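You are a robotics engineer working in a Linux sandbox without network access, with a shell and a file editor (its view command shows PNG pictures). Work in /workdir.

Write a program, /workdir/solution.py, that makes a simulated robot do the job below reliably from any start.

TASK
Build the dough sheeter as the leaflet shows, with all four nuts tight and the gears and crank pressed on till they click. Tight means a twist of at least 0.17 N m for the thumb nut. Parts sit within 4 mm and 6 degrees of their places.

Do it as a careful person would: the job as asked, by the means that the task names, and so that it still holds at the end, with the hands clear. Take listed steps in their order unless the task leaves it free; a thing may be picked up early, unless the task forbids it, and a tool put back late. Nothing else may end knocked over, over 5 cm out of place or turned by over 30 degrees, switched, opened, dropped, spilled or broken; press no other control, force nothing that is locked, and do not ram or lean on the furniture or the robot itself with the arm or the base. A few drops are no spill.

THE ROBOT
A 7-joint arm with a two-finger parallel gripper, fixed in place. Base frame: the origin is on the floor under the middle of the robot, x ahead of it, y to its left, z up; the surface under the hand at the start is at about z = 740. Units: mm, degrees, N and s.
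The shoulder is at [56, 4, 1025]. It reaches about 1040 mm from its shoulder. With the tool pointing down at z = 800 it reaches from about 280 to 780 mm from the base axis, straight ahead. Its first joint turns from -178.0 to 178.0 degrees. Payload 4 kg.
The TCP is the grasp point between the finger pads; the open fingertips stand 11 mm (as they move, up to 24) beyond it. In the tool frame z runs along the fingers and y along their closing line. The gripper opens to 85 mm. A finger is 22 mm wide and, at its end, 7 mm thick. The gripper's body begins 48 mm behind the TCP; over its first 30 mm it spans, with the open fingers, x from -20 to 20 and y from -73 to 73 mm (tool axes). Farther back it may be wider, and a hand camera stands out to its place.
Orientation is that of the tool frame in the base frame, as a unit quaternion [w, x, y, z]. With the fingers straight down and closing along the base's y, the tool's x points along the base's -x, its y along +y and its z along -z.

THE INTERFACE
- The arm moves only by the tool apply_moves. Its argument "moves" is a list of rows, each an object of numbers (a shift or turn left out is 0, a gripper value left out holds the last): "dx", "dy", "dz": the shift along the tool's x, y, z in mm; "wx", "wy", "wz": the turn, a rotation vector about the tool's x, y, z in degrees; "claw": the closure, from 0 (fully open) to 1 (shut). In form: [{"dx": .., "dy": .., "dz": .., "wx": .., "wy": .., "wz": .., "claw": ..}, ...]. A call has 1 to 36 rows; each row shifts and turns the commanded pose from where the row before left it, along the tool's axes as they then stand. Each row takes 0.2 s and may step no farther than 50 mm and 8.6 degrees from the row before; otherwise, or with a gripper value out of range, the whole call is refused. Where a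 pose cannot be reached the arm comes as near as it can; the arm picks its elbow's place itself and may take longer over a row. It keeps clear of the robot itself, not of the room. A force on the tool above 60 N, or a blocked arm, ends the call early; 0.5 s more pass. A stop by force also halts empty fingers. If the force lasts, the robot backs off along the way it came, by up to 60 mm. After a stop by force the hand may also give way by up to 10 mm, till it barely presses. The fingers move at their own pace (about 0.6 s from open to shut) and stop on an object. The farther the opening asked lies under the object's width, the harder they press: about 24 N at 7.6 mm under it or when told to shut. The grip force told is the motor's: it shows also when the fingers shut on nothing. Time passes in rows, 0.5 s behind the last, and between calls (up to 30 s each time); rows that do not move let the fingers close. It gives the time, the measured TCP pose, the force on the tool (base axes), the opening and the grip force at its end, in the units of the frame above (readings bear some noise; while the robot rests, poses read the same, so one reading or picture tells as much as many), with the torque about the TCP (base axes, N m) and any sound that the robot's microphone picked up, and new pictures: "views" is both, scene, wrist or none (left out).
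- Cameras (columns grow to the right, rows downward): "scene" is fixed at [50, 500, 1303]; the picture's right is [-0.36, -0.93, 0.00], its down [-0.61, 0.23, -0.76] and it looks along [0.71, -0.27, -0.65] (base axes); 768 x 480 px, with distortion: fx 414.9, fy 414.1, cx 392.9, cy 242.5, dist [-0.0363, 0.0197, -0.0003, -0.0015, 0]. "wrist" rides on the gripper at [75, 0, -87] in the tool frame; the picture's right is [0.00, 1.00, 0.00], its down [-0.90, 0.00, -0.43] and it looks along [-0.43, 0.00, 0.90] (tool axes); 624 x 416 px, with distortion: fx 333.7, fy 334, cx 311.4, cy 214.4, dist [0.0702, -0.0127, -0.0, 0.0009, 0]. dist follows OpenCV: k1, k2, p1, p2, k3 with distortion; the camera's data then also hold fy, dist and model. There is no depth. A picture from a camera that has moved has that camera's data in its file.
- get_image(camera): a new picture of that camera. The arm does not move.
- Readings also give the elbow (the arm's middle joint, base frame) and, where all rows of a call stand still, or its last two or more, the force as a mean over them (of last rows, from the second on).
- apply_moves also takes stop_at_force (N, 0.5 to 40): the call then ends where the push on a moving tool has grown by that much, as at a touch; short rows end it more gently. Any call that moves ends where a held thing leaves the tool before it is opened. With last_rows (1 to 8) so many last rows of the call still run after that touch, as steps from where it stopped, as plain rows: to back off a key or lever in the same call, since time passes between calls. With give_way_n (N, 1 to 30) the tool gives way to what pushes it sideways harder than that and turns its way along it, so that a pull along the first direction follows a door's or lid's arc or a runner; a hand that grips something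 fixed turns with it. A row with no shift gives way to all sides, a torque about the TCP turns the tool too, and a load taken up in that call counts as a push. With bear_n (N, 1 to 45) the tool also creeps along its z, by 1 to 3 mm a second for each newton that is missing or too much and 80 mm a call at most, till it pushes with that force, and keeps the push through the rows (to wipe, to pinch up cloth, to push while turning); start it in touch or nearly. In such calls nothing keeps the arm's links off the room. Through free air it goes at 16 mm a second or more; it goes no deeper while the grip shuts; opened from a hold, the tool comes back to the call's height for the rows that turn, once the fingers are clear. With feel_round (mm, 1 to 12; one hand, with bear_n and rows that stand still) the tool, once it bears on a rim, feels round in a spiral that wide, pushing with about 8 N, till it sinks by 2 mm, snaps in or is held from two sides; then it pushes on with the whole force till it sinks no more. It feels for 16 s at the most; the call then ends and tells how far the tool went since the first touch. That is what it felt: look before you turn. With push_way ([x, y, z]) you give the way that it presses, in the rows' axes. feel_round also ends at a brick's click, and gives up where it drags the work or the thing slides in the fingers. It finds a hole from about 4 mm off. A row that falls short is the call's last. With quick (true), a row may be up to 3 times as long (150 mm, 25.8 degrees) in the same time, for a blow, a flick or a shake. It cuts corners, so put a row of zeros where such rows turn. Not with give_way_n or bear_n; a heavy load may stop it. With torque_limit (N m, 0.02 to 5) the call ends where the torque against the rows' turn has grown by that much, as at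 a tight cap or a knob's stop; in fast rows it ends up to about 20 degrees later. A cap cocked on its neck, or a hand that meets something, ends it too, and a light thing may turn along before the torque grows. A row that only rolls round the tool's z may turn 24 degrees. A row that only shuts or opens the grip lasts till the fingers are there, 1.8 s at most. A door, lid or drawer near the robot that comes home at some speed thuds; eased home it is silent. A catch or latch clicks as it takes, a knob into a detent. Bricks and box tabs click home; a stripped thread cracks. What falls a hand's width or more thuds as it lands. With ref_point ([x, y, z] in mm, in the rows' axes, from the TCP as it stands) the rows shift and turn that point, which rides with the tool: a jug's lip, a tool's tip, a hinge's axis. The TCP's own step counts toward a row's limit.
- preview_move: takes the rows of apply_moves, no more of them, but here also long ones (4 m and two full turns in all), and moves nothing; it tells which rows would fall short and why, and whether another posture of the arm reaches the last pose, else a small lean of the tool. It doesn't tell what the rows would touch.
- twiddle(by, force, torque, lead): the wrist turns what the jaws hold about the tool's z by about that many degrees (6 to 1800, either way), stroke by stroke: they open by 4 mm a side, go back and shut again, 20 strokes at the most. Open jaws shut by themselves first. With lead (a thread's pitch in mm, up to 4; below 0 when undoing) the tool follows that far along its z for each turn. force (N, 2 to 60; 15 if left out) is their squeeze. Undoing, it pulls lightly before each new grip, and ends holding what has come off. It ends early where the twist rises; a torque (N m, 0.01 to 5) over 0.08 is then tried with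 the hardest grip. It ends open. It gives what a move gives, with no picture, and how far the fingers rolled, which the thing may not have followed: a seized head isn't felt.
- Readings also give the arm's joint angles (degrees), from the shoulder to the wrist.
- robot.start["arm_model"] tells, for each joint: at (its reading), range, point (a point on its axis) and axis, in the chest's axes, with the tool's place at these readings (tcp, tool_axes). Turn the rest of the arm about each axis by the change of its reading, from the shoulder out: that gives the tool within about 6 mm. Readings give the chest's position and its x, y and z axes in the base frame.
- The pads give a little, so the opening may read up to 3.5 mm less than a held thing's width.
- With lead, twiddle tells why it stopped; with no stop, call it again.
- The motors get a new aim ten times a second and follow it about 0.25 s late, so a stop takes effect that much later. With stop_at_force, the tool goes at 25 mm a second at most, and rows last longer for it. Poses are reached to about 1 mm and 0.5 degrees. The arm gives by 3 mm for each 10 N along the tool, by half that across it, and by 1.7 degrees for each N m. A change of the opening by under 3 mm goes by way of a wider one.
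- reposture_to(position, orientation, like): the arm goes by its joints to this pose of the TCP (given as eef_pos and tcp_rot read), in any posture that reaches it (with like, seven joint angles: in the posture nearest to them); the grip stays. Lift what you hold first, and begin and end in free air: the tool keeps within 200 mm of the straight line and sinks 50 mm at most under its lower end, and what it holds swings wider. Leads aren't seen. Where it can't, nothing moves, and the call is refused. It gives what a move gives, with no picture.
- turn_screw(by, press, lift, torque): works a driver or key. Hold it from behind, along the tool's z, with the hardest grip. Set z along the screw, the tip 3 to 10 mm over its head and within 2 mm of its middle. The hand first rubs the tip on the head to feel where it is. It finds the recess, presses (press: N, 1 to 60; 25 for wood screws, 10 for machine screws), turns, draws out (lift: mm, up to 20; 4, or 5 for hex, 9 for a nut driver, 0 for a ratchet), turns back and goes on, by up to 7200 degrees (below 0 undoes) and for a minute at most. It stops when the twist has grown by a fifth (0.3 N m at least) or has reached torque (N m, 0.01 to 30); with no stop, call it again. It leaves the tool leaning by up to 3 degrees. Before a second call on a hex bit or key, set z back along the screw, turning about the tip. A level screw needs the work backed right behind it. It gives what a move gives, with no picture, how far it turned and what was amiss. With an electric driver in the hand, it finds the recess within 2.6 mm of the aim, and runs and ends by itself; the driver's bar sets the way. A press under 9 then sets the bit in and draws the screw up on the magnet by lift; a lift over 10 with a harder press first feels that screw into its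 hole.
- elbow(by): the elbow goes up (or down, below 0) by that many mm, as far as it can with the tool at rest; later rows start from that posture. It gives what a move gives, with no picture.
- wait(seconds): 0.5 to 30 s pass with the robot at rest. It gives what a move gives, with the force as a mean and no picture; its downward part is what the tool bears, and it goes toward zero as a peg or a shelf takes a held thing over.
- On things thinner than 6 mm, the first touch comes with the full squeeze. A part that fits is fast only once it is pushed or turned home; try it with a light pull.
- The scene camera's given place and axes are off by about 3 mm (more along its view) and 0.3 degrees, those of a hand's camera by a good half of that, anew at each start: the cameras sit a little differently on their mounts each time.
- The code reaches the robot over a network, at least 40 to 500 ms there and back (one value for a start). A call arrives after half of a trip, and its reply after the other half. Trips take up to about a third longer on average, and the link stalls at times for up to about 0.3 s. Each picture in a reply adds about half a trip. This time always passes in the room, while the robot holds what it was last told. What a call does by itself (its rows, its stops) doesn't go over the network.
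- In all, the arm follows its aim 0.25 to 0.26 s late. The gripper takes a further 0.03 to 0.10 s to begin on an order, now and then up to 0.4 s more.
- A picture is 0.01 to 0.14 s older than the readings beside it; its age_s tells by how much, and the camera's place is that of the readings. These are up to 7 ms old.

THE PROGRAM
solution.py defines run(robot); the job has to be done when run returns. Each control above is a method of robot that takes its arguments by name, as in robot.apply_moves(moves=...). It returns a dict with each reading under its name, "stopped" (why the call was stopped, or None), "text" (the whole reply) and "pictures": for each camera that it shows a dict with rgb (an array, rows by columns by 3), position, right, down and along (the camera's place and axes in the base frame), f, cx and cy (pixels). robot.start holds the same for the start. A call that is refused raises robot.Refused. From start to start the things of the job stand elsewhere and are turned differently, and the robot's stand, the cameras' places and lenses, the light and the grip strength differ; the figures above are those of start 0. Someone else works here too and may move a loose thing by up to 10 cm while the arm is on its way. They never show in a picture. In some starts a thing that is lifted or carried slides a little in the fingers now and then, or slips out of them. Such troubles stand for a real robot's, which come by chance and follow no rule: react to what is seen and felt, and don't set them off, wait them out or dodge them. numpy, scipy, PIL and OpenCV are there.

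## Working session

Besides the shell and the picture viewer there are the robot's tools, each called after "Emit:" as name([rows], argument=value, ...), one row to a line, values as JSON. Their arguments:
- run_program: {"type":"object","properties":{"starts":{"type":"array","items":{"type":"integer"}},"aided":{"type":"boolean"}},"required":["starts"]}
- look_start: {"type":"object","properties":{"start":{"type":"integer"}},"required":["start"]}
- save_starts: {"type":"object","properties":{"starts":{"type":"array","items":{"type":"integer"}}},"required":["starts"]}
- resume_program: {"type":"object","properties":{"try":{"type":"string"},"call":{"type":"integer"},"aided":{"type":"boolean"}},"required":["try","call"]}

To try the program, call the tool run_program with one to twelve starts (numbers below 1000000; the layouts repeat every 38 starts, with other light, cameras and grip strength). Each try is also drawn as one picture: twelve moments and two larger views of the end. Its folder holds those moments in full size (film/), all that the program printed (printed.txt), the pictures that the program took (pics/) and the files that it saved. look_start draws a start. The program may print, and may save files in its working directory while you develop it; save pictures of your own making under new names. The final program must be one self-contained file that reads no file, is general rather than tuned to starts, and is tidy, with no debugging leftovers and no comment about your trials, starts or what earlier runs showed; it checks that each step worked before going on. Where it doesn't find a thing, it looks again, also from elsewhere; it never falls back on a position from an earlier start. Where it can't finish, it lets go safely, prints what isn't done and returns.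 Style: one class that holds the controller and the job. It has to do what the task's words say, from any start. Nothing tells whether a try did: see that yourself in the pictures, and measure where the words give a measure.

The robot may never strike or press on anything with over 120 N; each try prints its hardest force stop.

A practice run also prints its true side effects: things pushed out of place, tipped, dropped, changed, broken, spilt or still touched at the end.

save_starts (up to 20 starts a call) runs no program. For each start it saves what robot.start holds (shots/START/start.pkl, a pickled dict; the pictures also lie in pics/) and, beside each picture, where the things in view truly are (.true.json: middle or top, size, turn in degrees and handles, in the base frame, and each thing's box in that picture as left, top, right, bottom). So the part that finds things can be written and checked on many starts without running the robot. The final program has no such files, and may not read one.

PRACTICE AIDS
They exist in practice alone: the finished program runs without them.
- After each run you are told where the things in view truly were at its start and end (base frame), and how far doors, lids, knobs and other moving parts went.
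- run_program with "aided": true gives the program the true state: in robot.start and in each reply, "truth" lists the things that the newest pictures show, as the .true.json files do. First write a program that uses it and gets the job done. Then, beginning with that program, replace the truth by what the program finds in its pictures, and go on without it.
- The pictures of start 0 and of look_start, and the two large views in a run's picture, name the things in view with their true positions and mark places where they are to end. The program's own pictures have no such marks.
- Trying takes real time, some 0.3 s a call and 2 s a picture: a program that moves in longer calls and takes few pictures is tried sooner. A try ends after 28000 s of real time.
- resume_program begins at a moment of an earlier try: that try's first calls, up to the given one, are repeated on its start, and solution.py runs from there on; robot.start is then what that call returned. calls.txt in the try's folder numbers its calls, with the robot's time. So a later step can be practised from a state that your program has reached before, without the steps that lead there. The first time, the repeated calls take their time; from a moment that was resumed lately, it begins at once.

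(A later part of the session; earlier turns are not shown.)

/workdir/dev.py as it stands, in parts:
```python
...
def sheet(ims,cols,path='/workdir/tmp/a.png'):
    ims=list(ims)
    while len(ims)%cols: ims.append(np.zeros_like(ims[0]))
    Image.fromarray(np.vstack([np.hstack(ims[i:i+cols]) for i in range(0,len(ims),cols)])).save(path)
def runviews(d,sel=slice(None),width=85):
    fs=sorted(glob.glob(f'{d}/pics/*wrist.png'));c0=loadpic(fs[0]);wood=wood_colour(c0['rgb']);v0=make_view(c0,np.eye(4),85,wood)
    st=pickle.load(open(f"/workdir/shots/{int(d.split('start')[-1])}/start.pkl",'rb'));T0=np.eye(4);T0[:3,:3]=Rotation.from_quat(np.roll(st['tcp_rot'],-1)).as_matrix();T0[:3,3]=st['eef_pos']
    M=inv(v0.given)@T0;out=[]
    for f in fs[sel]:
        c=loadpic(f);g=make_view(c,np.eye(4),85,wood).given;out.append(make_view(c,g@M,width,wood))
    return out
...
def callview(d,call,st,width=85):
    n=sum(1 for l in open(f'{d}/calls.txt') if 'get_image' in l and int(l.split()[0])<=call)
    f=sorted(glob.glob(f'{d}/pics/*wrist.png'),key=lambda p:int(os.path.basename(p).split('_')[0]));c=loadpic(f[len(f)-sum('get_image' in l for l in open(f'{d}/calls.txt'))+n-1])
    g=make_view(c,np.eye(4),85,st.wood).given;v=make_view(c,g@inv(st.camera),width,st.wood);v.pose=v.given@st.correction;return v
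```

Emit:
run_program(starts=[153,155,157,159,161,166,171,175,178,182,185,189])

```text
start 153: the program ran to its end; ended at 1919 s after 746 calls; force stops 0; side effects: none; picture: runs/026_start153/film.png
truly, at the start (base frame, mm): sheeter base middle [540.0, 132.0, 821.0], turned -95.0 degrees; slotted cheek middle [584.0, 311.0, 800.0], turned -98.0 degrees; cap bar middle [734.0, 448.0, 748.0], turned 102.0 degrees; low bronze bearing middle [665.0, 664.0, 750.0], turned 150.0 degrees; gap block middle [377.0, 644.0, 761.0], turned -130.0 degrees; top bearing middle [370.0, 432.0, 757.0], turned -178.0 degrees; slotted cheek middle [599.0, 409.0, 800.0], turned -103.0 degrees; cap bar middle [441.0, 339.0, 748.0], turned -87.0 degrees; low bronze bearing middle [641.0, 563.0, 750.0], turned -165.0 degrees; gap block middle [394.0, 236.0, 761.0], turned 75.0 degrees; top bearing middle [703.0, 180.0, 757.0], turned -72.0 degrees; white roller middle [560.0, -188.0, 766.0], turned -180.0 degrees; steel roller middle [631.0, -195.0, 766.0], turned 180.0 degrees; feed bridge middle [439.0, -240.0, 785.0], turned -100.0 degrees; thumb nut middle [513.0, 453.0, 748.0], turned 134.0 degrees; thumb nut middle [431.0, 428.0, 748.0], turned 112.0 degrees
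truly, at the end (base frame, mm): sheeter base middle [540.0, 132.0, 821.0], turned -95.0 degrees; slotted cheek middle [576.0, 211.0, 817.0], turned -95.0 degrees; cap bar middle [562.0, 48.0, 885.0], turned 85.0 degrees; gap block middle [562.0, 49.0, 820.0], turned -95.0 degrees; top bearing middle [562.0, 49.0, 859.0], turned 85.0 degrees; slotted cheek middle [562.0, 48.0, 817.0], turned -95.0 degrees; cap bar middle [576.0, 212.0, 885.0], turned -95.0 degrees; low bronze bearing middle [576.0, 212.0, 789.0], turned 85.0 degrees; gap block middle [576.0, 212.0, 820.0], turned 85.0 degrees; top bearing middle [576.0, 212.0, 859.0], turned -95.0 degrees; white roller middle [568.0, 124.0, 799.0], turned -5.0 degrees; steel roller middle [568.0, 116.0, 842.0], turned 175.0 degrees; feed bridge middle [502.0, 135.0, 793.0], turned -95.0 degrees; thumb nut middle [546.0, 214.0, 901.0], turned 71.0 degrees; thumb nut middle [605.0, 209.0, 901.0], turned 18.0 degrees; thumb nut middle [531.0, 51.0, 901.0], turned 22.0 degrees
Trouble with the gap block: the fingers missed the gap block.
Trouble with the gap block: the gap block slipped out.
Trouble with the top bearing: the top bearing slipped out.
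Trouble with the top bearing: the top bearing slipped out.
Trouble with the thumb nut: the thumb nut slipped out.
The sheeter is built.

start 155: the program ran to its end; ended at 1652 s after 586 calls; force stops 0; side effects: none; picture: runs/026_start155/film.png
truly, at the start (base frame, mm): sheeter base middle [538.0, 167.0, 821.0], turned -90.0 degrees; slotted cheek middle [487.0, 372.0, 800.0], turned -103.0 degrees; cap bar middle [463.0, 659.0, 748.0], turned -161.0 degrees; low bronze bearing middle [544.0, 542.0, 750.0], turned -117.0 degrees; gap block middle [370.0, 612.0, 761.0], turned 110.0 degrees; top bearing middle [352.0, 478.0, 757.0], turned 124.0 degrees; slotted cheek middle [561.0, 452.0, 800.0], turned -112.0 degrees; cap bar middle [362.0, 345.0, 748.0], turned 103.0 degrees; low bronze bearing middle [560.0, 676.0, 750.0], turned -85.0 degrees; gap block middle [382.0, 120.0, 761.0], turned -28.0 degrees; top bearing middle [622.0, 351.0, 757.0], turned 151.0 degrees; white roller middle [560.0, -138.0, 766.0], turned -180.0 degrees; steel roller middle [632.0, -145.0, 766.0], turned 180.0 degrees; feed bridge middle [442.0, -148.0, 785.0], turned -173.0 degrees; thumb nut middle [446.0, 467.0, 748.0], turned -4.0 degrees; thumb nut middle [410.0, 520.0, 748.0], turned -153.0 degrees
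truly, at the end (base frame, mm): sheeter base middle [538.0, 167.0, 821.0], turned -90.0 degrees; slotted cheek middle [566.0, 249.0, 817.0], turned -90.0 degrees; cap bar middle [566.0, 86.0, 885.0], turned 90.0 degrees; top bearing middle [566.0, 87.0, 859.0], turned 90.0 degrees; slotted cheek middle [566.0, 86.0, 817.0], turned -90.0 degrees; cap bar middle [566.0, 250.0, 885.0], turned 90.0 degrees; gap block middle [566.0, 250.0, 820.0], turned -90.0 degrees; top bearing middle [566.0, 250.0, 859.0], turned 90.0 degrees; white roller middle [566.0, 161.0, 799.0], turned 0.0 degrees; steel roller middle [567.0, 153.0, 842.0], turned -180.0 degrees; feed bridge middle [500.0, 168.0, 793.0], turned -90.0 degrees; thumb nut middle [536.0, 85.0, 901.0], turned -85.0 degrees; thumb nut middle [596.0, 85.0, 901.0], turned 107.0 degrees; thumb nut middle [596.0, 249.0, 901.0], turned -177.0 degrees; thumb nut middle [536.0, 249.0, 901.0], turned -100.0 degrees; white gear middle [566.0, 63.0, 799.0], turned 0.0 degrees
The sheeter is built.

start 157: the program ran to its end; ended at 1729 s after 570 calls; force stops 0; side effects: none; picture: runs/026_start157/film.png
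truly, at the start (base frame, mm): sheeter base middle [529.0, -29.0, 821.0], turned 2.0 degrees; slotted cheek middle [577.0, 195.0, 800.0], turned -71.0 degrees; cap bar middle [758.0, 302.0, 748.0], turned 152.0 degrees; low bronze bearing middle [452.0, 126.0, 750.0], turned -132.0 degrees; gap block middle [633.0, 479.0, 761.0], turned 153.0 degrees; top bearing middle [327.0, 174.0, 757.0], turned -4.0 degrees; slotted cheek middle [600.0, 270.0, 800.0], turned -72.0 degrees; cap bar middle [435.0, 551.0, 748.0], turned -119.0 degrees; low bronze bearing middle [433.0, 246.0, 750.0], turned -104.0 degrees; gap block middle [613.0, 415.0, 761.0], turned -47.0 degrees; top bearing middle [374.0, 4.0, 757.0], turned 80.0 degrees; white roller middle [560.0, -288.0, 766.0], turned -180.0 degrees; steel roller middle [632.0, -295.0, 766.0], turned 180.0 degrees; feed bridge middle [411.0, -362.0, 785.0], turned -72.0 degrees; thumb nut middle [359.0, 389.0, 748.0], turned -112.0 degrees; thumb nut middle [619.0, 365.0, 748.0], turned 92.0 degrees
truly, at the end (base frame, mm): sheeter base middle [529.0, -29.0, 821.0], turned 2.0 degrees; slotted cheek middle [447.0, -4.0, 817.0], turned -178.0 degrees; cap bar middle [446.0, -4.0, 885.0], turned 2.0 degrees; low bronze bearing middle [446.0, -4.0, 789.0], turned -178.0 degrees; gap block middle [610.0, 3.0, 820.0], turned 2.0 degrees; top bearing middle [610.0, 2.0, 859.0], turned -178.0 degrees; slotted cheek middle [610.0, 3.0, 817.0], turned -178.0 degrees; cap bar middle [610.0, 2.0, 885.0], turned -178.0 degrees; low bronze bearing middle [610.0, 2.0, 789.0], turned -178.0 degrees; gap block middle [446.0, -4.0, 820.0], turned -178.0 degrees; top bearing middle [446.0, -4.0, 859.0], turned -178.0 degrees;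 white roller middle [535.0, -1.0, 799.0], turned 92.0 degrees; steel roller middle [543.0, 0.0, 842.0], turned -88.0 degrees; feed bridge middle [531.0, -67.0, 793.0], turned -178.0 degrees; thumb nut middle [445.0, 26.0, 901.0], turned 161.0 degrees; thumb nut middle [611.0, -28.0, 901.0], turned 15.0 degrees
The sheeter is built.

start 159: the program ran to its end; ended at 1706 s after 563 calls; force stops 0; side effects: none; picture: runs/026_start159/film.png
truly, at the start (base frame, mm): sheeter base middle [501.0, 22.0, 821.0], turned -102.0 degrees; slotted cheek middle [649.0, 216.0, 800.0], turned -74.0 degrees; cap bar middle [399.0, 199.0, 748.0], turned 100.0 degrees; low bronze bearing middle [570.0, 295.0, 750.0], turned -77.0 degrees; gap block middle [475.0, 302.0, 761.0], turned 21.0 degrees; top bearing middle [420.0, 513.0, 757.0], turned -158.0 degrees; slotted cheek middle [544.0, 233.0, 800.0], turned -63.0 degrees; cap bar middle [544.0, 389.0, 748.0], turned -72.0 degrees; low bronze bearing middle [317.0, 514.0, 750.0], turned 134.0 degrees; gap block middle [447.0, 410.0, 761.0], turned -147.0 degrees; top bearing middle [703.0, 144.0, 757.0], turned 8.0 degrees; white roller middle [560.0, -288.0, 766.0], turned -180.0 degrees; steel roller middle [632.0, -295.0, 766.0], turned 180.0 degrees; feed bridge middle [413.0, -339.0, 785.0], turned 129.0 degrees; thumb nut middle [363.0, 323.0, 748.0], turned 96.0 degrees; thumb nut middle [671.0, 533.0, 748.0], turned 48.0 degrees
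truly, at the end (base frame, mm): sheeter base middle [501.0, 22.0, 821.0], turned -102.0 degrees; slotted cheek middle [512.0, -64.0, 817.0], turned -102.0 degrees; cap bar middle [546.0, 95.0, 885.0], turned 78.0 degrees; gap block middle [546.0, 97.0, 820.0], turned -102.0 degrees; top bearing middle [511.0, -64.0, 859.0], turned 78.0 degrees; slotted cheek middle [546.0, 96.0, 817.0], turned 78.0 degrees; cap bar middle [512.0, -64.0, 885.0], turned -103.0 degrees; top bearing middle [546.0, 97.0, 859.0], turned -102.0 degrees; white roller middle [527.0, 10.0, 799.0], turned -12.0 degrees; steel roller middle [526.0, 2.0, 842.0], turned 168.0 degrees; feed bridge middle [464.0, 30.0, 793.0], turned 78.0 degrees; thumb nut middle [517.0, 102.0, 901.0], turned 35.0 degrees; thumb nut middle [540.0, -71.0, 901.0], turned -92.0 degrees; thumb nut middle [482.0, -58.0, 901.0], turned -39.0 degrees; thumb nut middle [576.0, 89.0, 901.0], turned -133.0 degrees; white gear middle [506.0, -86.0, 799.0], turned -12.0 degrees
The sheeter is built.

start 161: the program ran to its end; ended at 1743 s after 638 calls; force stops 0; side effects: none; picture: runs/026_start161/film.png
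truly, at the start (base frame, mm): sheeter base middle [450.0, 168.0, 821.0], turned -115.0 degrees; slotted cheek middle [627.0, 328.0, 800.0], turned -98.0 degrees; cap bar middle [415.0, 445.0, 748.0], turned -175.0 degrees; low bronze bearing middle [324.0, 424.0, 750.0], turned 108.0 degrees; gap block middle [624.0, 397.0, 761.0], turned 45.0 degrees; top bearing middle [429.0, 641.0, 757.0], turned -17.0 degrees; slotted cheek middle [488.0, 467.0, 800.0], turned -111.0 degrees; cap bar middle [618.0, 653.0, 748.0], turned -139.0 degrees; low bronze bearing middle [535.0, 371.0, 750.0], turned 77.0 degrees; gap block middle [450.0, 537.0, 761.0], turned 126.0 degrees; top bearing middle [548.0, 550.0, 757.0], turned 132.0 degrees; white roller middle [510.0, -138.0, 766.0], turned -180.0 degrees; steel roller middle [582.0, -145.0, 766.0], turned 180.0 degrees; feed bridge middle [715.0, -165.0, 785.0], turned 62.0 degrees; thumb nut middle [437.0, 702.0, 748.0], turned -54.0 degrees; thumb nut middle [366.0, 529.0, 748.0], turned 23.0 degrees
truly, at the end (base frame, mm): sheeter base middle [450.0, 168.0, 821.0], turned -115.0 degrees; slotted cheek middle [511.0, 231.0, 817.0], turned -115.0 degrees; cap bar middle [510.0, 230.0, 885.0], turned 65.0 degrees; gap block middle [511.0, 231.0, 820.0], turned 65.0 degrees; top bearing middle [443.0, 82.0, 859.0], turned -115.0 degrees; slotted cheek middle [443.0, 81.0, 817.0], turned -115.0 degrees; cap bar middle [442.0, 81.0, 885.0], turned -115.0 degrees; low bronze bearing middle [511.0, 231.0, 789.0], turned 65.0 degrees; gap block middle [442.0, 81.0, 820.0], turned 65.0 degrees; top bearing middle [511.0, 231.0, 859.0], turned 65.0 degrees; white roller middle [473.0, 150.0, 799.0], turned -25.0 degrees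; steel roller middle [471.0, 143.0, 842.0], turned 155.0 degrees; feed bridge middle [416.0, 183.0, 793.0], turned 66.0 degrees; thumb nut middle [469.0, 69.0, 901.0], turned -107.0 degrees; thumb nut middle [414.0, 94.0, 901.0], turned -50.0 degrees; thumb nut middle [537.0, 218.0, 901.0], turned -152.0 degrees
Trouble with the bronze bearing: the fingers missed the bronze bearing.
Trouble with the steel roller: the steel roller slipped out.
The sheeter is built.

start 166: the program ran to its end; ended at 1880 s after 629 calls; force stops 0; side effects: none; picture: runs/026_start166/film.png
truly, at the start (base frame, mm): sheeter base middle [496.0, 70.0, 821.0], turned 158.0 degrees; slotted cheek middle [558.0, 238.0, 800.0], turned -54.0 degrees; cap bar middle [624.0, 475.0, 748.0], turned 107.0 degrees; low bronze bearing middle [280.0, 119.0, 750.0], turned -1.0 degrees; gap block middle [492.0, 590.0, 761.0], turned -72.0 degrees; top bearing middle [339.0, 325.0, 757.0], turned 141.0 degrees; slotted cheek middle [551.0, 307.0, 800.0], turned -79.0 degrees; cap bar middle [434.0, 392.0, 748.0], turned 66.0 degrees; low bronze bearing middle [295.0, 438.0, 750.0], turned -119.0 degrees; gap block middle [390.0, 500.0, 761.0], turned -45.0 degrees; top bearing middle [280.0, 252.0, 757.0], turned 5.0 degrees; white roller middle [510.0, -238.0, 766.0], turned -180.0 degrees; steel roller middle [582.0, -245.0, 766.0], turned 180.0 degrees; feed bridge middle [329.0, -386.0, 785.0], turned -64.0 degrees; thumb nut middle [708.0, 453.0, 748.0], turned 27.0 degrees; thumb nut middle [424.0, 562.0, 748.0], turned -72.0 degrees
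truly, at the end (base frame, mm): sheeter base middle [496.0, 70.0, 821.0], turned 158.0 degrees; slotted cheek middle [561.0, 14.0, 817.0], turned -22.0 degrees; cap bar middle [410.0, 74.0, 885.0], turned 158.0 degrees; low bronze bearing middle [561.0, 13.0, 789.0], turned -22.0 degrees; gap block middle [409.0, 74.0, 820.0], turned -22.0 degrees; top bearing middle [409.0, 74.0, 859.0], turned 159.0 degrees; slotted cheek middle [410.0, 74.0, 817.0], turned 158.0 degrees; cap bar middle [561.0, 14.0, 885.0], turned 159.0 degrees; low bronze bearing middle [409.0, 74.0, 789.0], turned 158.0 degrees; gap block middle [562.0, 14.0, 820.0], turned -22.0 degrees; top bearing middle [562.0, 14.0, 859.0], turned -22.0 degrees; white roller middle [479.0, 46.0, 799.0], turned -112.0 degrees; steel roller middle [472.0, 49.0, 842.0], turned 68.0 degrees; feed bridge middle [510.0, 104.0, 793.0], turned -22.0 degrees; thumb nut middle [420.0, 102.0, 901.0], turned -78.0 degrees; thumb nut middle [398.0, 46.0, 901.0], turned -163.0 degrees
Trouble with the bronze bearing: the fingers missed the bronze bearing.
Trouble with the crank: the base is not where it was.
The sheeter is built.

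start 171: the program ran to its end; ended at 1892 s after 633 calls; force stops 0; side effects: none; picture: runs/026_start171/film.png
truly, at the start (base frame, mm): sheeter base middle [547.0, 169.0, 821.0], turned 176.0 degrees; slotted cheek middle [557.0, 339.0, 800.0], turned -87.0 degrees; cap bar middle [734.0, 468.0, 748.0], turned 52.0 degrees; low bronze bearing middle [537.0, 590.0, 750.0], turned 143.0 degrees; gap block middle [353.0, 384.0, 761.0], turned 77.0 degrees; top bearing middle [329.0, 462.0, 757.0], turned 35.0 degrees; slotted cheek middle [520.0, 437.0, 800.0], turned -69.0 degrees; cap bar middle [427.0, 589.0, 748.0], turned 145.0 degrees; low bronze bearing middle [457.0, 314.0, 750.0], turned 116.0 degrees; gap block middle [370.0, 280.0, 761.0], turned -6.0 degrees; top bearing middle [404.0, 456.0, 757.0], turned 141.0 degrees; white roller middle [510.0, -138.0, 766.0], turned -180.0 degrees; steel roller middle [582.0, -145.0, 766.0], turned 180.0 degrees; feed bridge middle [351.0, -155.0, 785.0], turned -15.0 degrees; thumb nut middle [505.0, 495.0, 748.0], turned -104.0 degrees; thumb nut middle [261.0, 461.0, 748.0], turned 177.0 degrees
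truly, at the end (base frame, mm): sheeter base middle [547.0, 169.0, 821.0], turned 176.0 degrees; slotted cheek middle [626.0, 134.0, 817.0], turned 176.0 degrees; cap bar middle [626.0, 134.0, 885.0], turned -5.0 degrees; low bronze bearing middle [463.0, 147.0, 789.0], turned 176.0 degrees; gap block middle [463.0, 147.0, 820.0], turned 176.0 degrees; top bearing middle [463.0, 147.0, 859.0], turned -4.0 degrees; slotted cheek middle [463.0, 147.0, 817.0], turned 176.0 degrees; cap bar middle [463.0, 147.0, 885.0], turned 175.0 degrees; low bronze bearing middle [626.0, 134.0, 789.0], turned 176.0 degrees; gap block middle [627.0, 134.0, 820.0], turned -4.0 degrees; top bearing middle [627.0, 134.0, 859.0], turned 176.0 degrees; white roller middle [538.0, 141.0, 799.0], turned -95.0 degrees; steel roller middle [530.0, 141.0, 842.0], turned 86.0 degrees; feed bridge middle [549.0, 206.0, 793.0], turned 176.0 degrees; thumb nut middle [624.0, 104.0, 901.0], turned 159.0 degrees; thumb nut middle [465.0, 177.0, 901.0], turned 94.0 degrees
Trouble with the top bearing: the top bearing slipped out.
Trouble with the crank: the base is not where it was.
The sheeter is built.

start 175: the program ran to its end; ended at 1801 s after 632 calls; force stops 0; side effects: none; picture: runs/026_start175/film.png
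truly, at the start (base frame, mm): sheeter base middle [448.0, 118.0, 821.0], turned -6.0 degrees; slotted cheek middle [479.0, 244.0, 800.0], turned -93.0 degrees; cap bar middle [586.0, 526.0, 748.0], turned -6.0 degrees; low bronze bearing middle [354.0, 422.0, 750.0], turned -50.0 degrees; gap block middle [317.0, 273.0, 761.0], turned 149.0 degrees; top bearing middle [438.0, 666.0, 757.0], turned -148.0 degrees; slotted cheek middle [538.0, 377.0, 800.0], turned -80.0 degrees; cap bar middle [491.0, 594.0, 748.0], turned 67.0 degrees; low bronze bearing middle [445.0, 333.0, 750.0], turned -61.0 degrees; gap block middle [299.0, 342.0, 761.0], turned 60.0 degrees; top bearing middle [266.0, 218.0, 757.0], turned -86.0 degrees; white roller middle [460.0, -138.0, 766.0], turned -180.0 degrees; steel roller middle [531.0, -145.0, 766.0], turned 180.0 degrees; feed bridge middle [286.0, -232.0, 785.0], turned -26.0 degrees; thumb nut middle [296.0, 450.0, 748.0], turned 166.0 degrees; thumb nut middle [478.0, 505.0, 748.0], turned 176.0 degrees
truly, at the end (base frame, mm): sheeter base middle [448.0, 118.0, 821.0], turned -6.0 degrees; slotted cheek middle [370.0, 156.0, 817.0], turned 174.0 degrees; cap bar middle [370.0, 155.0, 885.0], turned -6.0 degrees; gap block middle [369.0, 155.0, 820.0], turned 174.0 degrees; top bearing middle [532.0, 138.0, 859.0], turned 174.0 degrees; slotted cheek middle [532.0, 138.0, 817.0], turned 174.0 degrees; cap bar middle [532.0, 138.0, 885.0], turned 174.0 degrees; low bronze bearing middle [369.0, 156.0, 789.0], turned -6.0 degrees; gap block middle [532.0, 138.0, 820.0], turned 174.0 degrees; top bearing middle [369.0, 156.0, 859.0], turned -6.0 degrees; white roller middle [457.0, 146.0, 799.0], turned 84.0 degrees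; steel roller middle [465.0, 146.0, 842.0], turned -96.0 degrees; feed bridge middle [443.0, 82.0, 793.0], turned 174.0 degrees; thumb nut middle [366.0, 126.0, 901.0], turned 92.0 degrees; thumb nut middle [373.0, 185.0, 901.0], turned 108.0 degrees; thumb nut middle [536.0, 168.0, 901.0], turned 82.0 degrees
Trouble with the cap bar: the cap bar slipped out.
Trouble with the black gear: the black gear slipped out.
Trouble with the crank: the crank slipped out.
The sheeter is built.

start 178: the program ran to its end; ended at 1694 s after 589 calls; force stops 0; side effects: none; picture: runs/026_start178/film.png
truly, at the start (base frame, mm): sheeter base middle [590.0, 60.0, 821.0], turned -10.0 degrees; slotted cheek middle [722.0, 250.0, 800.0], turned -93.0 degrees; cap bar middle [504.0, 497.0, 748.0], turned 172.0 degrees; low bronze bearing middle [392.0, 332.0, 750.0], turned 58.0 degrees; gap block middle [555.0, 430.0, 761.0], turned 170.0 degrees; top bearing middle [562.0, 549.0, 757.0], turned 71.0 degrees; slotted cheek middle [657.0, 322.0, 800.0], turned -80.0 degrees; cap bar middle [444.0, 457.0, 748.0], turned 3.0 degrees; low bronze bearing middle [419.0, 36.0, 750.0], turned -56.0 degrees; gap block middle [387.0, 191.0, 761.0], turned 20.0 degrees; top bearing middle [640.0, 493.0, 757.0], turned -84.0 degrees; white roller middle [610.0, -238.0, 766.0], turned -180.0 degrees; steel roller middle [682.0, -245.0, 766.0], turned 180.0 degrees; feed bridge middle [450.0, -369.0, 785.0], turned 95.0 degrees; thumb nut middle [388.0, 423.0, 748.0], turned 166.0 degrees; thumb nut middle [568.0, 333.0, 748.0], turned 2.0 degrees
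truly, at the end (base frame, mm): sheeter base middle [550.0, 68.0, 821.0], turned -9.0 degrees; slotted cheek middle [474.0, 110.0, 817.0], turned 171.0 degrees; cap bar middle [635.0, 84.0, 885.0], turned 171.0 degrees; gap block middle [635.0, 83.0, 820.0], turned 171.0 degrees; top bearing middle [635.0, 83.0, 859.0], turned -9.0 degrees; slotted cheek middle [635.0, 83.0, 817.0], turned -9.0 degrees; cap bar middle [474.0, 110.0, 885.0], turned -9.0 degrees; low bronze bearing middle [473.0, 110.0, 789.0], turned 171.0 degrees; gap block middle [473.0, 110.0, 820.0], turned -9.0 degrees; top bearing middle [473.0, 110.0, 859.0], turned -9.0 degrees; white roller middle [560.0, 95.0, 799.0], turned 81.0 degrees; steel roller middle [568.0, 95.0, 842.0], turned -99.0 degrees; feed bridge middle [543.0, 32.0, 793.0], turned 171.0 degrees; thumb nut middle [640.0, 113.0, 901.0], turned 92.0 degrees; thumb nut middle [478.0, 139.0, 901.0], turned -47.0 degrees; thumb nut middle [630.0, 54.0, 901.0], turned -175.0 degrees
Trouble with the feed bridge: the fingers missed the feed bridge.
The sheeter is built.

start 182: the program ran to its end; ended at 2655 s after 910 calls; force stops 0; side effects: none; picture: runs/026_start182/film.png
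truly, at the start (base frame, mm): sheeter base middle [529.0, 157.0, 821.0], turned -91.0 degrees; slotted cheek middle [683.0, 242.0, 800.0], turned -48.0 degrees; cap bar middle [374.0, 494.0, 748.0], turned -77.0 degrees; low bronze bearing middle [557.0, 484.0, 750.0], turned 144.0 degrees; gap block middle [405.0, 110.0, 761.0], turned -175.0 degrees; top bearing middle [321.0, 330.0, 757.0], turned -19.0 degrees; slotted cheek middle [504.0, 317.0, 800.0], turned -89.0 degrees; cap bar middle [435.0, 629.0, 748.0], turned 21.0 degrees; low bronze bearing middle [357.0, 56.0, 750.0], turned 173.0 degrees; gap block middle [593.0, 387.0, 761.0], turned 74.0 degrees; top bearing middle [399.0, 396.0, 757.0], turned -157.0 degrees; white roller middle [560.0, -188.0, 766.0], turned -180.0 degrees; steel roller middle [632.0, -195.0, 766.0], turned 180.0 degrees; feed bridge middle [633.0, -11.0, 785.0], turned 10.0 degrees; thumb nut middle [493.0, 492.0, 748.0], turned -124.0 degrees; thumb nut middle [660.0, 357.0, 748.0], turned -24.0 degrees
truly, at the end (base frame, mm): sheeter base middle [529.0, 157.0, 821.0], turned -91.0 degrees; slotted cheek middle [555.0, 75.0, 817.0], turned 89.0 degrees; cap bar middle [560.0, 238.0, 885.0], turned -91.0 degrees; low bronze bearing middle [558.0, 239.0, 789.0], turned 89.0 degrees; gap block middle [555.0, 75.0, 820.0], turned 89.0 degrees; top bearing middle [555.0, 75.0, 859.0], turned -91.0 degrees; slotted cheek middle [558.0, 239.0, 817.0], turned -91.0 degrees; cap bar middle [556.0, 75.0, 885.0], turned -91.0 degrees; low bronze bearing middle [555.0, 74.0, 789.0], turned 89.0 degrees; gap block middle [558.0, 239.0, 820.0], turned 89.0 degrees; top bearing middle [558.0, 239.0, 859.0], turned 89.0 degrees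; white roller middle [556.0, 151.0, 799.0], turned 179.0 degrees; steel roller middle [556.0, 143.0, 842.0], turned 179.0 degrees; feed bridge middle [551.0, -2.0, 802.0], turned -145.0 degrees; thumb nut middle [589.0, 238.0, 901.0], turned -178.0 degrees; thumb nut middle [529.0, 239.0, 901.0], turned -73.0 degrees
Trouble with the white roller: the white roller slipped out.
Trouble with the white gear: the feed bridge slipped out.
Trouble with the white gear: the arm does not get there.
Trouble with the white gear: the white gear is not in its place.
Trouble with the white gear: no white gear is in sight.
Trouble with the white gear: no white gear is in sight.
Trouble with the white gear: no white gear is in sight.
Trouble with the white gear: no white gear is in sight.
Stopped: no white gear is in sight. Not mounted: white gear, black gear, crank, feed bridge

start 185: the program ran to its end; ended at 1726 s after 597 calls; force stops 0; side effects: none; picture: runs/026_start185/film.png
truly, at the start (base frame, mm): sheeter base middle [629.0, 86.0, 821.0], turned 87.0 degrees; slotted cheek middle [734.0, 276.0, 800.0], turned -119.0 degrees; cap bar middle [697.0, 640.0, 748.0], turned 123.0 degrees; low bronze bearing middle [506.0, 374.0, 750.0], turned -11.0 degrees; gap block middle [433.0, 300.0, 761.0], turned 165.0 degrees; top bearing middle [458.0, 170.0, 757.0], turned 122.0 degrees; slotted cheek middle [589.0, 303.0, 800.0], turned -74.0 degrees; cap bar middle [668.0, 362.0, 748.0], turned 102.0 degrees; low bronze bearing middle [471.0, 37.0, 750.0], turned -18.0 degrees; gap block middle [487.0, 690.0, 761.0], turned -57.0 degrees; top bearing middle [392.0, 213.0, 757.0], turned 166.0 degrees; white roller middle [610.0, -188.0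, 766.0], turned -180.0 degrees; steel roller middle [681.0, -195.0, 766.0], turned 180.0 degrees; feed bridge middle [494.0, -274.0, 785.0], turned 138.0 degrees; thumb nut middle [472.0, 241.0, 748.0], turned 38.0 degrees; thumb nut middle [537.0, 461.0, 748.0], turned -138.0 degrees
truly, at the end (base frame, mm): sheeter base middle [628.0, 86.0, 821.0], turned 88.0 degrees; slotted cheek middle [604.0, 169.0, 817.0], turned -92.0 degrees; cap bar middle [603.0, 169.0, 885.0], turned 88.0 degrees; low bronze bearing middle [604.0, 168.0, 789.0], turned -92.0 degrees; gap block middle [597.0, 6.0, 820.0], turned 88.0 degrees; top bearing middle [597.0, 6.0, 859.0], turned 88.0 degrees; slotted cheek middle [597.0, 6.0, 817.0], turned -92.0 degrees; cap bar middle [597.0, 6.0, 885.0], turned 88.0 degrees; gap block middle [604.0, 168.0, 820.0], turned -92.0 degrees; top bearing middle [604.0, 168.0, 859.0], turned 88.0 degrees; white roller middle [601.0, 94.0, 799.0], turned 178.0 degrees; steel roller middle [601.0, 102.0, 842.0], turned -2.0 degrees; feed bridge middle [665.0, 84.0, 793.0], turned 88.0 degrees; thumb nut middle [567.0, 7.0, 901.0], turned -39.0 degrees; thumb nut middle [633.0, 168.0, 901.0], turned 161.0 degrees; thumb nut middle [627.0, 4.0, 901.0], turned 18.0 degrees
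The sheeter is built.

start 189: the program ran to its end; ended at 1673 s after 602 calls; force stops 0; side effects: none; picture: runs/026_start189/film.png
truly, at the start (base frame, mm): sheeter base middle [562.0, 100.0, 821.0], turned -25.0 degrees; slotted cheek middle [619.0, 252.0, 800.0], turned -80.0 degrees; cap bar middle [637.0, 404.0, 748.0], turned -7.0 degrees; low bronze bearing middle [377.0, 302.0, 750.0], turned -74.0 degrees; gap block middle [337.0, 463.0, 761.0], turned 161.0 degrees; top bearing middle [375.0, 134.0, 757.0], turned 31.0 degrees; slotted cheek middle [629.0, 318.0, 800.0], turned -67.0 degrees; cap bar middle [519.0, 552.0, 748.0], turned -82.0 degrees; low bronze bearing middle [504.0, 295.0, 750.0], turned -45.0 degrees; gap block middle [440.0, 412.0, 761.0], turned -97.0 degrees; top bearing middle [377.0, 224.0, 757.0], turned 58.0 degrees; white roller middle [560.0, -238.0, 766.0], turned -180.0 degrees; steel roller middle [632.0, -245.0, 766.0], turned 180.0 degrees; feed bridge middle [414.0, -314.0, 785.0], turned -23.0 degrees; thumb nut middle [648.0, 514.0, 748.0], turned 93.0 degrees; thumb nut middle [517.0, 353.0, 748.0], turned -20.0 degrees
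truly, at the end (base frame, mm): sheeter base middle [562.0, 101.0, 821.0], turned -25.0 degrees; slotted cheek middle [501.0, 162.0, 817.0], turned 155.0 degrees; cap bar middle [499.0, 161.0, 885.0], turned -25.0 degrees; gap block middle [648.0, 92.0, 820.0], turned 155.0 degrees; top bearing middle [500.0, 162.0, 859.0], turned 155.0 degrees; slotted cheek middle [648.0, 92.0, 817.0], turned 155.0 degrees; cap bar middle [648.0, 92.0, 885.0], turned -25.0 degrees; low bronze bearing middle [500.0, 162.0, 789.0], turned -25.0 degrees; gap block middle [500.0, 162.0, 820.0], turned -25.0 degrees; top bearing middle [648.0, 92.0, 859.0], turned 154.0 degrees; white roller middle [580.0, 123.0, 799.0], turned 65.0 degrees; steel roller middle [588.0, 121.0, 842.0], turned -115.0 degrees; feed bridge middle [546.0, 67.0, 793.0], turned 155.0 degrees; thumb nut middle [635.0, 64.0, 901.0], turned 46.0 degrees; thumb nut middle [487.0, 134.0, 901.0], turned -104.0 degrees; thumb nut middle [513.0, 189.0, 901.0], turned 62.0 degrees
The sheeter is built.
```

```bash
cd /workdir; ls runs/026_start182 runs/026_start182/film; head -c 600 runs/026_start182/calls.txt; echo; sed -n 470,480p runs/026_start182/calls.txt | cut -c1-200; cat runs/026_start182/printed.txt | cut -c1-200 | tail -12
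```

```text
runs/026_start182:
calls.txt
film
film.png
pics
printed.txt
solution.py

runs/026_start182/film:
00_0s.png
01_55s.png
02_114s.png
03_228s.png
04_370s.png
05_573s.png
06_804s.png
07_1002s.png
08_1254s.png
09_1745s.png
10_2156s.png
11_2655s.png
1 13.1 s reposture_to
2 14.4 s apply_moves
3 14.5 s get_image
4 16.8 s apply_moves
5 16.9 s get_image
6 19.3 s apply_moves
7 19.4 s get_image
8 21.8 s apply_moves
9 21.9 s get_image
10 24.2 s apply_moves
11 24.4 s get_image
12 26.7 s apply_moves
13 26.9 s get_image
14 29.2 s apply_moves
15 29.4 s get_image
16 31.7 s apply_moves
17 32.0 s get_image
18 34.5 s apply_moves
19 34.7 s get_image
20 37.0 s apply_moves
21 37.1 s get_image
22 39.7 s apply_moves
23 39.8 s get_image
24 42.4 s apply_moves
25 42.5 s get_image
26 49.7 s apply_moves
27 49.9 s get_image
28 54.8 s apply_moves
29 54.9 s get_imag
470 1355.8 s apply_moves
471 1357.0 s apply_moves
472 1360.2 s apply_moves
473 1361.2 s apply_moves
474 1363.7 s apply_moves
475 1364.9 s apply_moves
476 1368.3 s apply_moves
477 1368.5 s get_image
478 1370.0 s apply_moves
479 1371.8 s apply_moves
480 1373.5 s apply_moves
Trouble with the white roller: the white roller slipped out.
Trouble with the white gear: the feed bridge slipped out.
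Trouble with the white gear: the arm does not get there.
Trouble with the white gear: the white gear is not in its place.
Trouble with the white gear: no white gear is in sight.
Trouble with the white gear: no white gear is in sight.
Trouble with the white gear: no white gear is in sight.
Trouble with the white gear: no white gear is in sight.
Stopped: no white gear is in sight. Not mounted: white gear, black gear, crank, feed bridge
```

View /workdir/runs/026_start182/film.png

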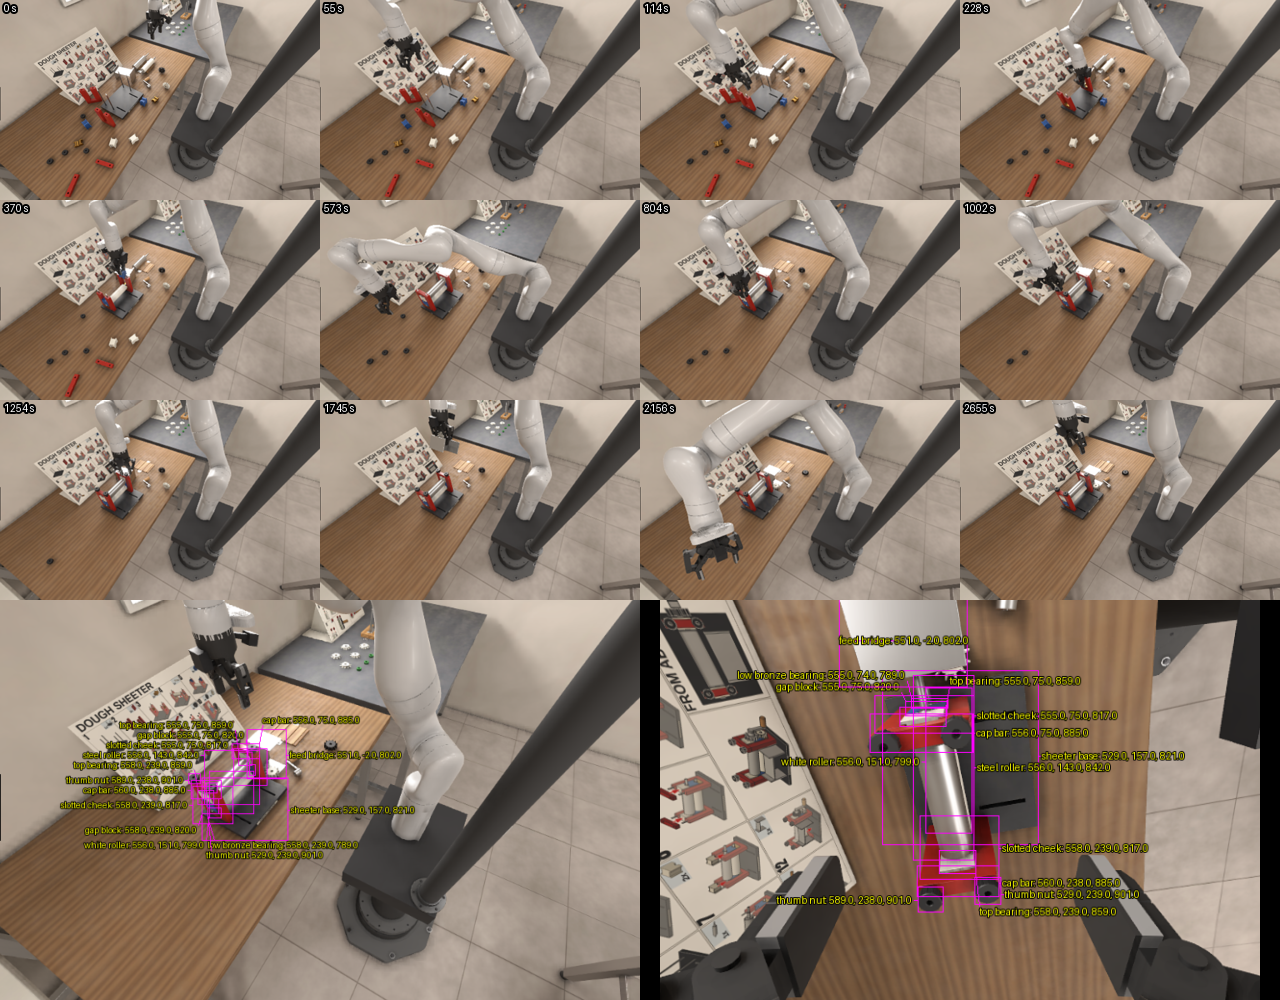

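```bash
cd /workdir && export OMP_NUM_THREADS=1 && awk '$1>=455 && $1<=660 {printf "%s:%s:%s ", $1, int($2), substr($4,1,3)}' runs/026_start182/calls.txt; echo; cat > tmp/pp.py <<'EOF'
exec(open('dev.py').read())
d=sys.argv[1];a,b=int(sys.argv[2]),int(sys.argv[3]);cols=int(sys.argv[4])
calls=[int(l.split()[0]) for l in open(f'{d}/calls.txt') if 'get_image' in l]
f=sorted(glob.glob(f'{d}/pics/*wrist.png'),key=lambda p:int(os.path.basename(p).split('_')[0]));f=f[len(f)-len(calls):]
ims=[]
for c,p in zip(calls,f):
    if a<=c<=b:
        w=min(624,1560//cols);im=cv2.resize(np.array(Image.open(p).convert('RGB')),(w,w*2//3),interpolation=cv2.INTER_AREA);cv2.putText(im,str(c),(3,16),0,.6,(255,255,0),2);ims.append(im)
sheet(ims,cols)
EOF
python3 tmp/pp.py runs/026_start182 470 660 6
```

```text
455:1292:app 456:1316:twi 457:1318:app 458:1330:twi 459:1333:app 460:1334:app 461:1334:get 462:1338:elb 463:1344:app 464:1344:get 465:1346:app 466:1348:app 467:1349:app 468:1350:app 469:1352:app 470:1355:app 471:1357:app 472:1360:app 473:1361:app 474:1363:app 475:1364:app 476:1368:app 477:1368:get 478:1370:app 479:1371:app 480:1373:app 481:1374:app 482:1376:app 483:1384:app 484:1384:get 485:1386:app 486:1387:app 487:1388:app 488:1389:app 489:1391:app 490:1400:twi 491:1404:app 492:1412:twi 493:1415:app 494:1424:twi 495:1427:app 496:1436:twi 497:1439:app 498:1448:twi 499:1451:app 500:1459:twi 501:1462:app 502:1471:twi 503:1474:app 504:1483:twi 505:1486:app 506:1495:twi 507:1498:app 508:1507:twi 509:1510:app 510:1518:twi 511:1521:app 512:1530:twi 513:1533:app 514:1542:twi 515:1545:app 516:1553:twi 517:1556:app 518:1572:twi 519:1574:app 520:1584:twi 521:1587:app 522:1598:twi 523:1600:app 524:1602:app 525:1602:get 526:1607:app 527:1607:get 528:1609:app 529:1611:app 530:1612:app 531:1613:app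 532:1615:app 533:1620:app 534:1624:app 535:1624:get 536:1629:app 537:1629:get 538:1655:app 539:1655:get 540:1657:app 541:1657:get 542:1660:app 543:1660:get 544:1662:app 545:1662:get 546:1665:app 547:1665:get 548:1667:app 549:1667:get 550:1670:app 551:1670:get 552:1672:app 553:1672:get 554:1675:app 555:1675:get 556:1677:app 557:1677:get 558:1680:app 559:1680:get 560:1682:elb 561:1685:app 562:1685:get 563:1705:app 564:1705:get 565:1710:app 566:1710:get 567:1718:app 568:1718:get 569:1719:app 570:1721:app 571:1722:app 572:1724:app 573:1726:app 574:1727:app 575:1733:app 576:1734:app 577:1737:rep 578:1741:app 579:1744:app 580:1745:rep 581:1750:app 582:1754:app 583:1755:rep 584:1760:app 585:1761:app 586:1764:app 587:1766:app 588:1768:app 589:1769:app 590:1772:app 591:1772:get 592:1773:app 593:1774:get 594:1775:app 595:1776:app 596:1777:app 597:1780:app 598:1785:app 599:1787:app 600:1793:app 601:1797:app 602:1797:app 603:1800:app 604:1802:app 605:1803:app 606:1803:get 607:1807:app 608:1807:get 609:1810:app 610:1810:get 611:1815:app 612:1815:get 613:1822:app 614:1822:get 615:1827:app 616:1828:get 617:1835:app 618:1835:get 619:1840:app 620:1840:get 621:1849:app 622:1849:get 623:1852:app 624:1852:get 625:1854:app 626:1854:get 627:1857:app 628:1857:get 629:1859:app 630:1859:get 631:1862:app 632:1862:get 633:1864:app 634:1864:get 635:1867:app 636:1867:get 637:1869:elb 638:1872:app 639:1872:get 640:1874:app 641:1874:get 642:1877:app 643:1877:get 644:1879:app 645:1879:get 646:1898:app 647:1899:get 648:1903:app 649:1903:get 650:1908:app 651:1908:get 652:1922:elb 653:1930:app 654:1932:app 655:1932:get 656:1934:elb 657:1937:app 658:1937:get 659:1939:app 660:1940:get 
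```

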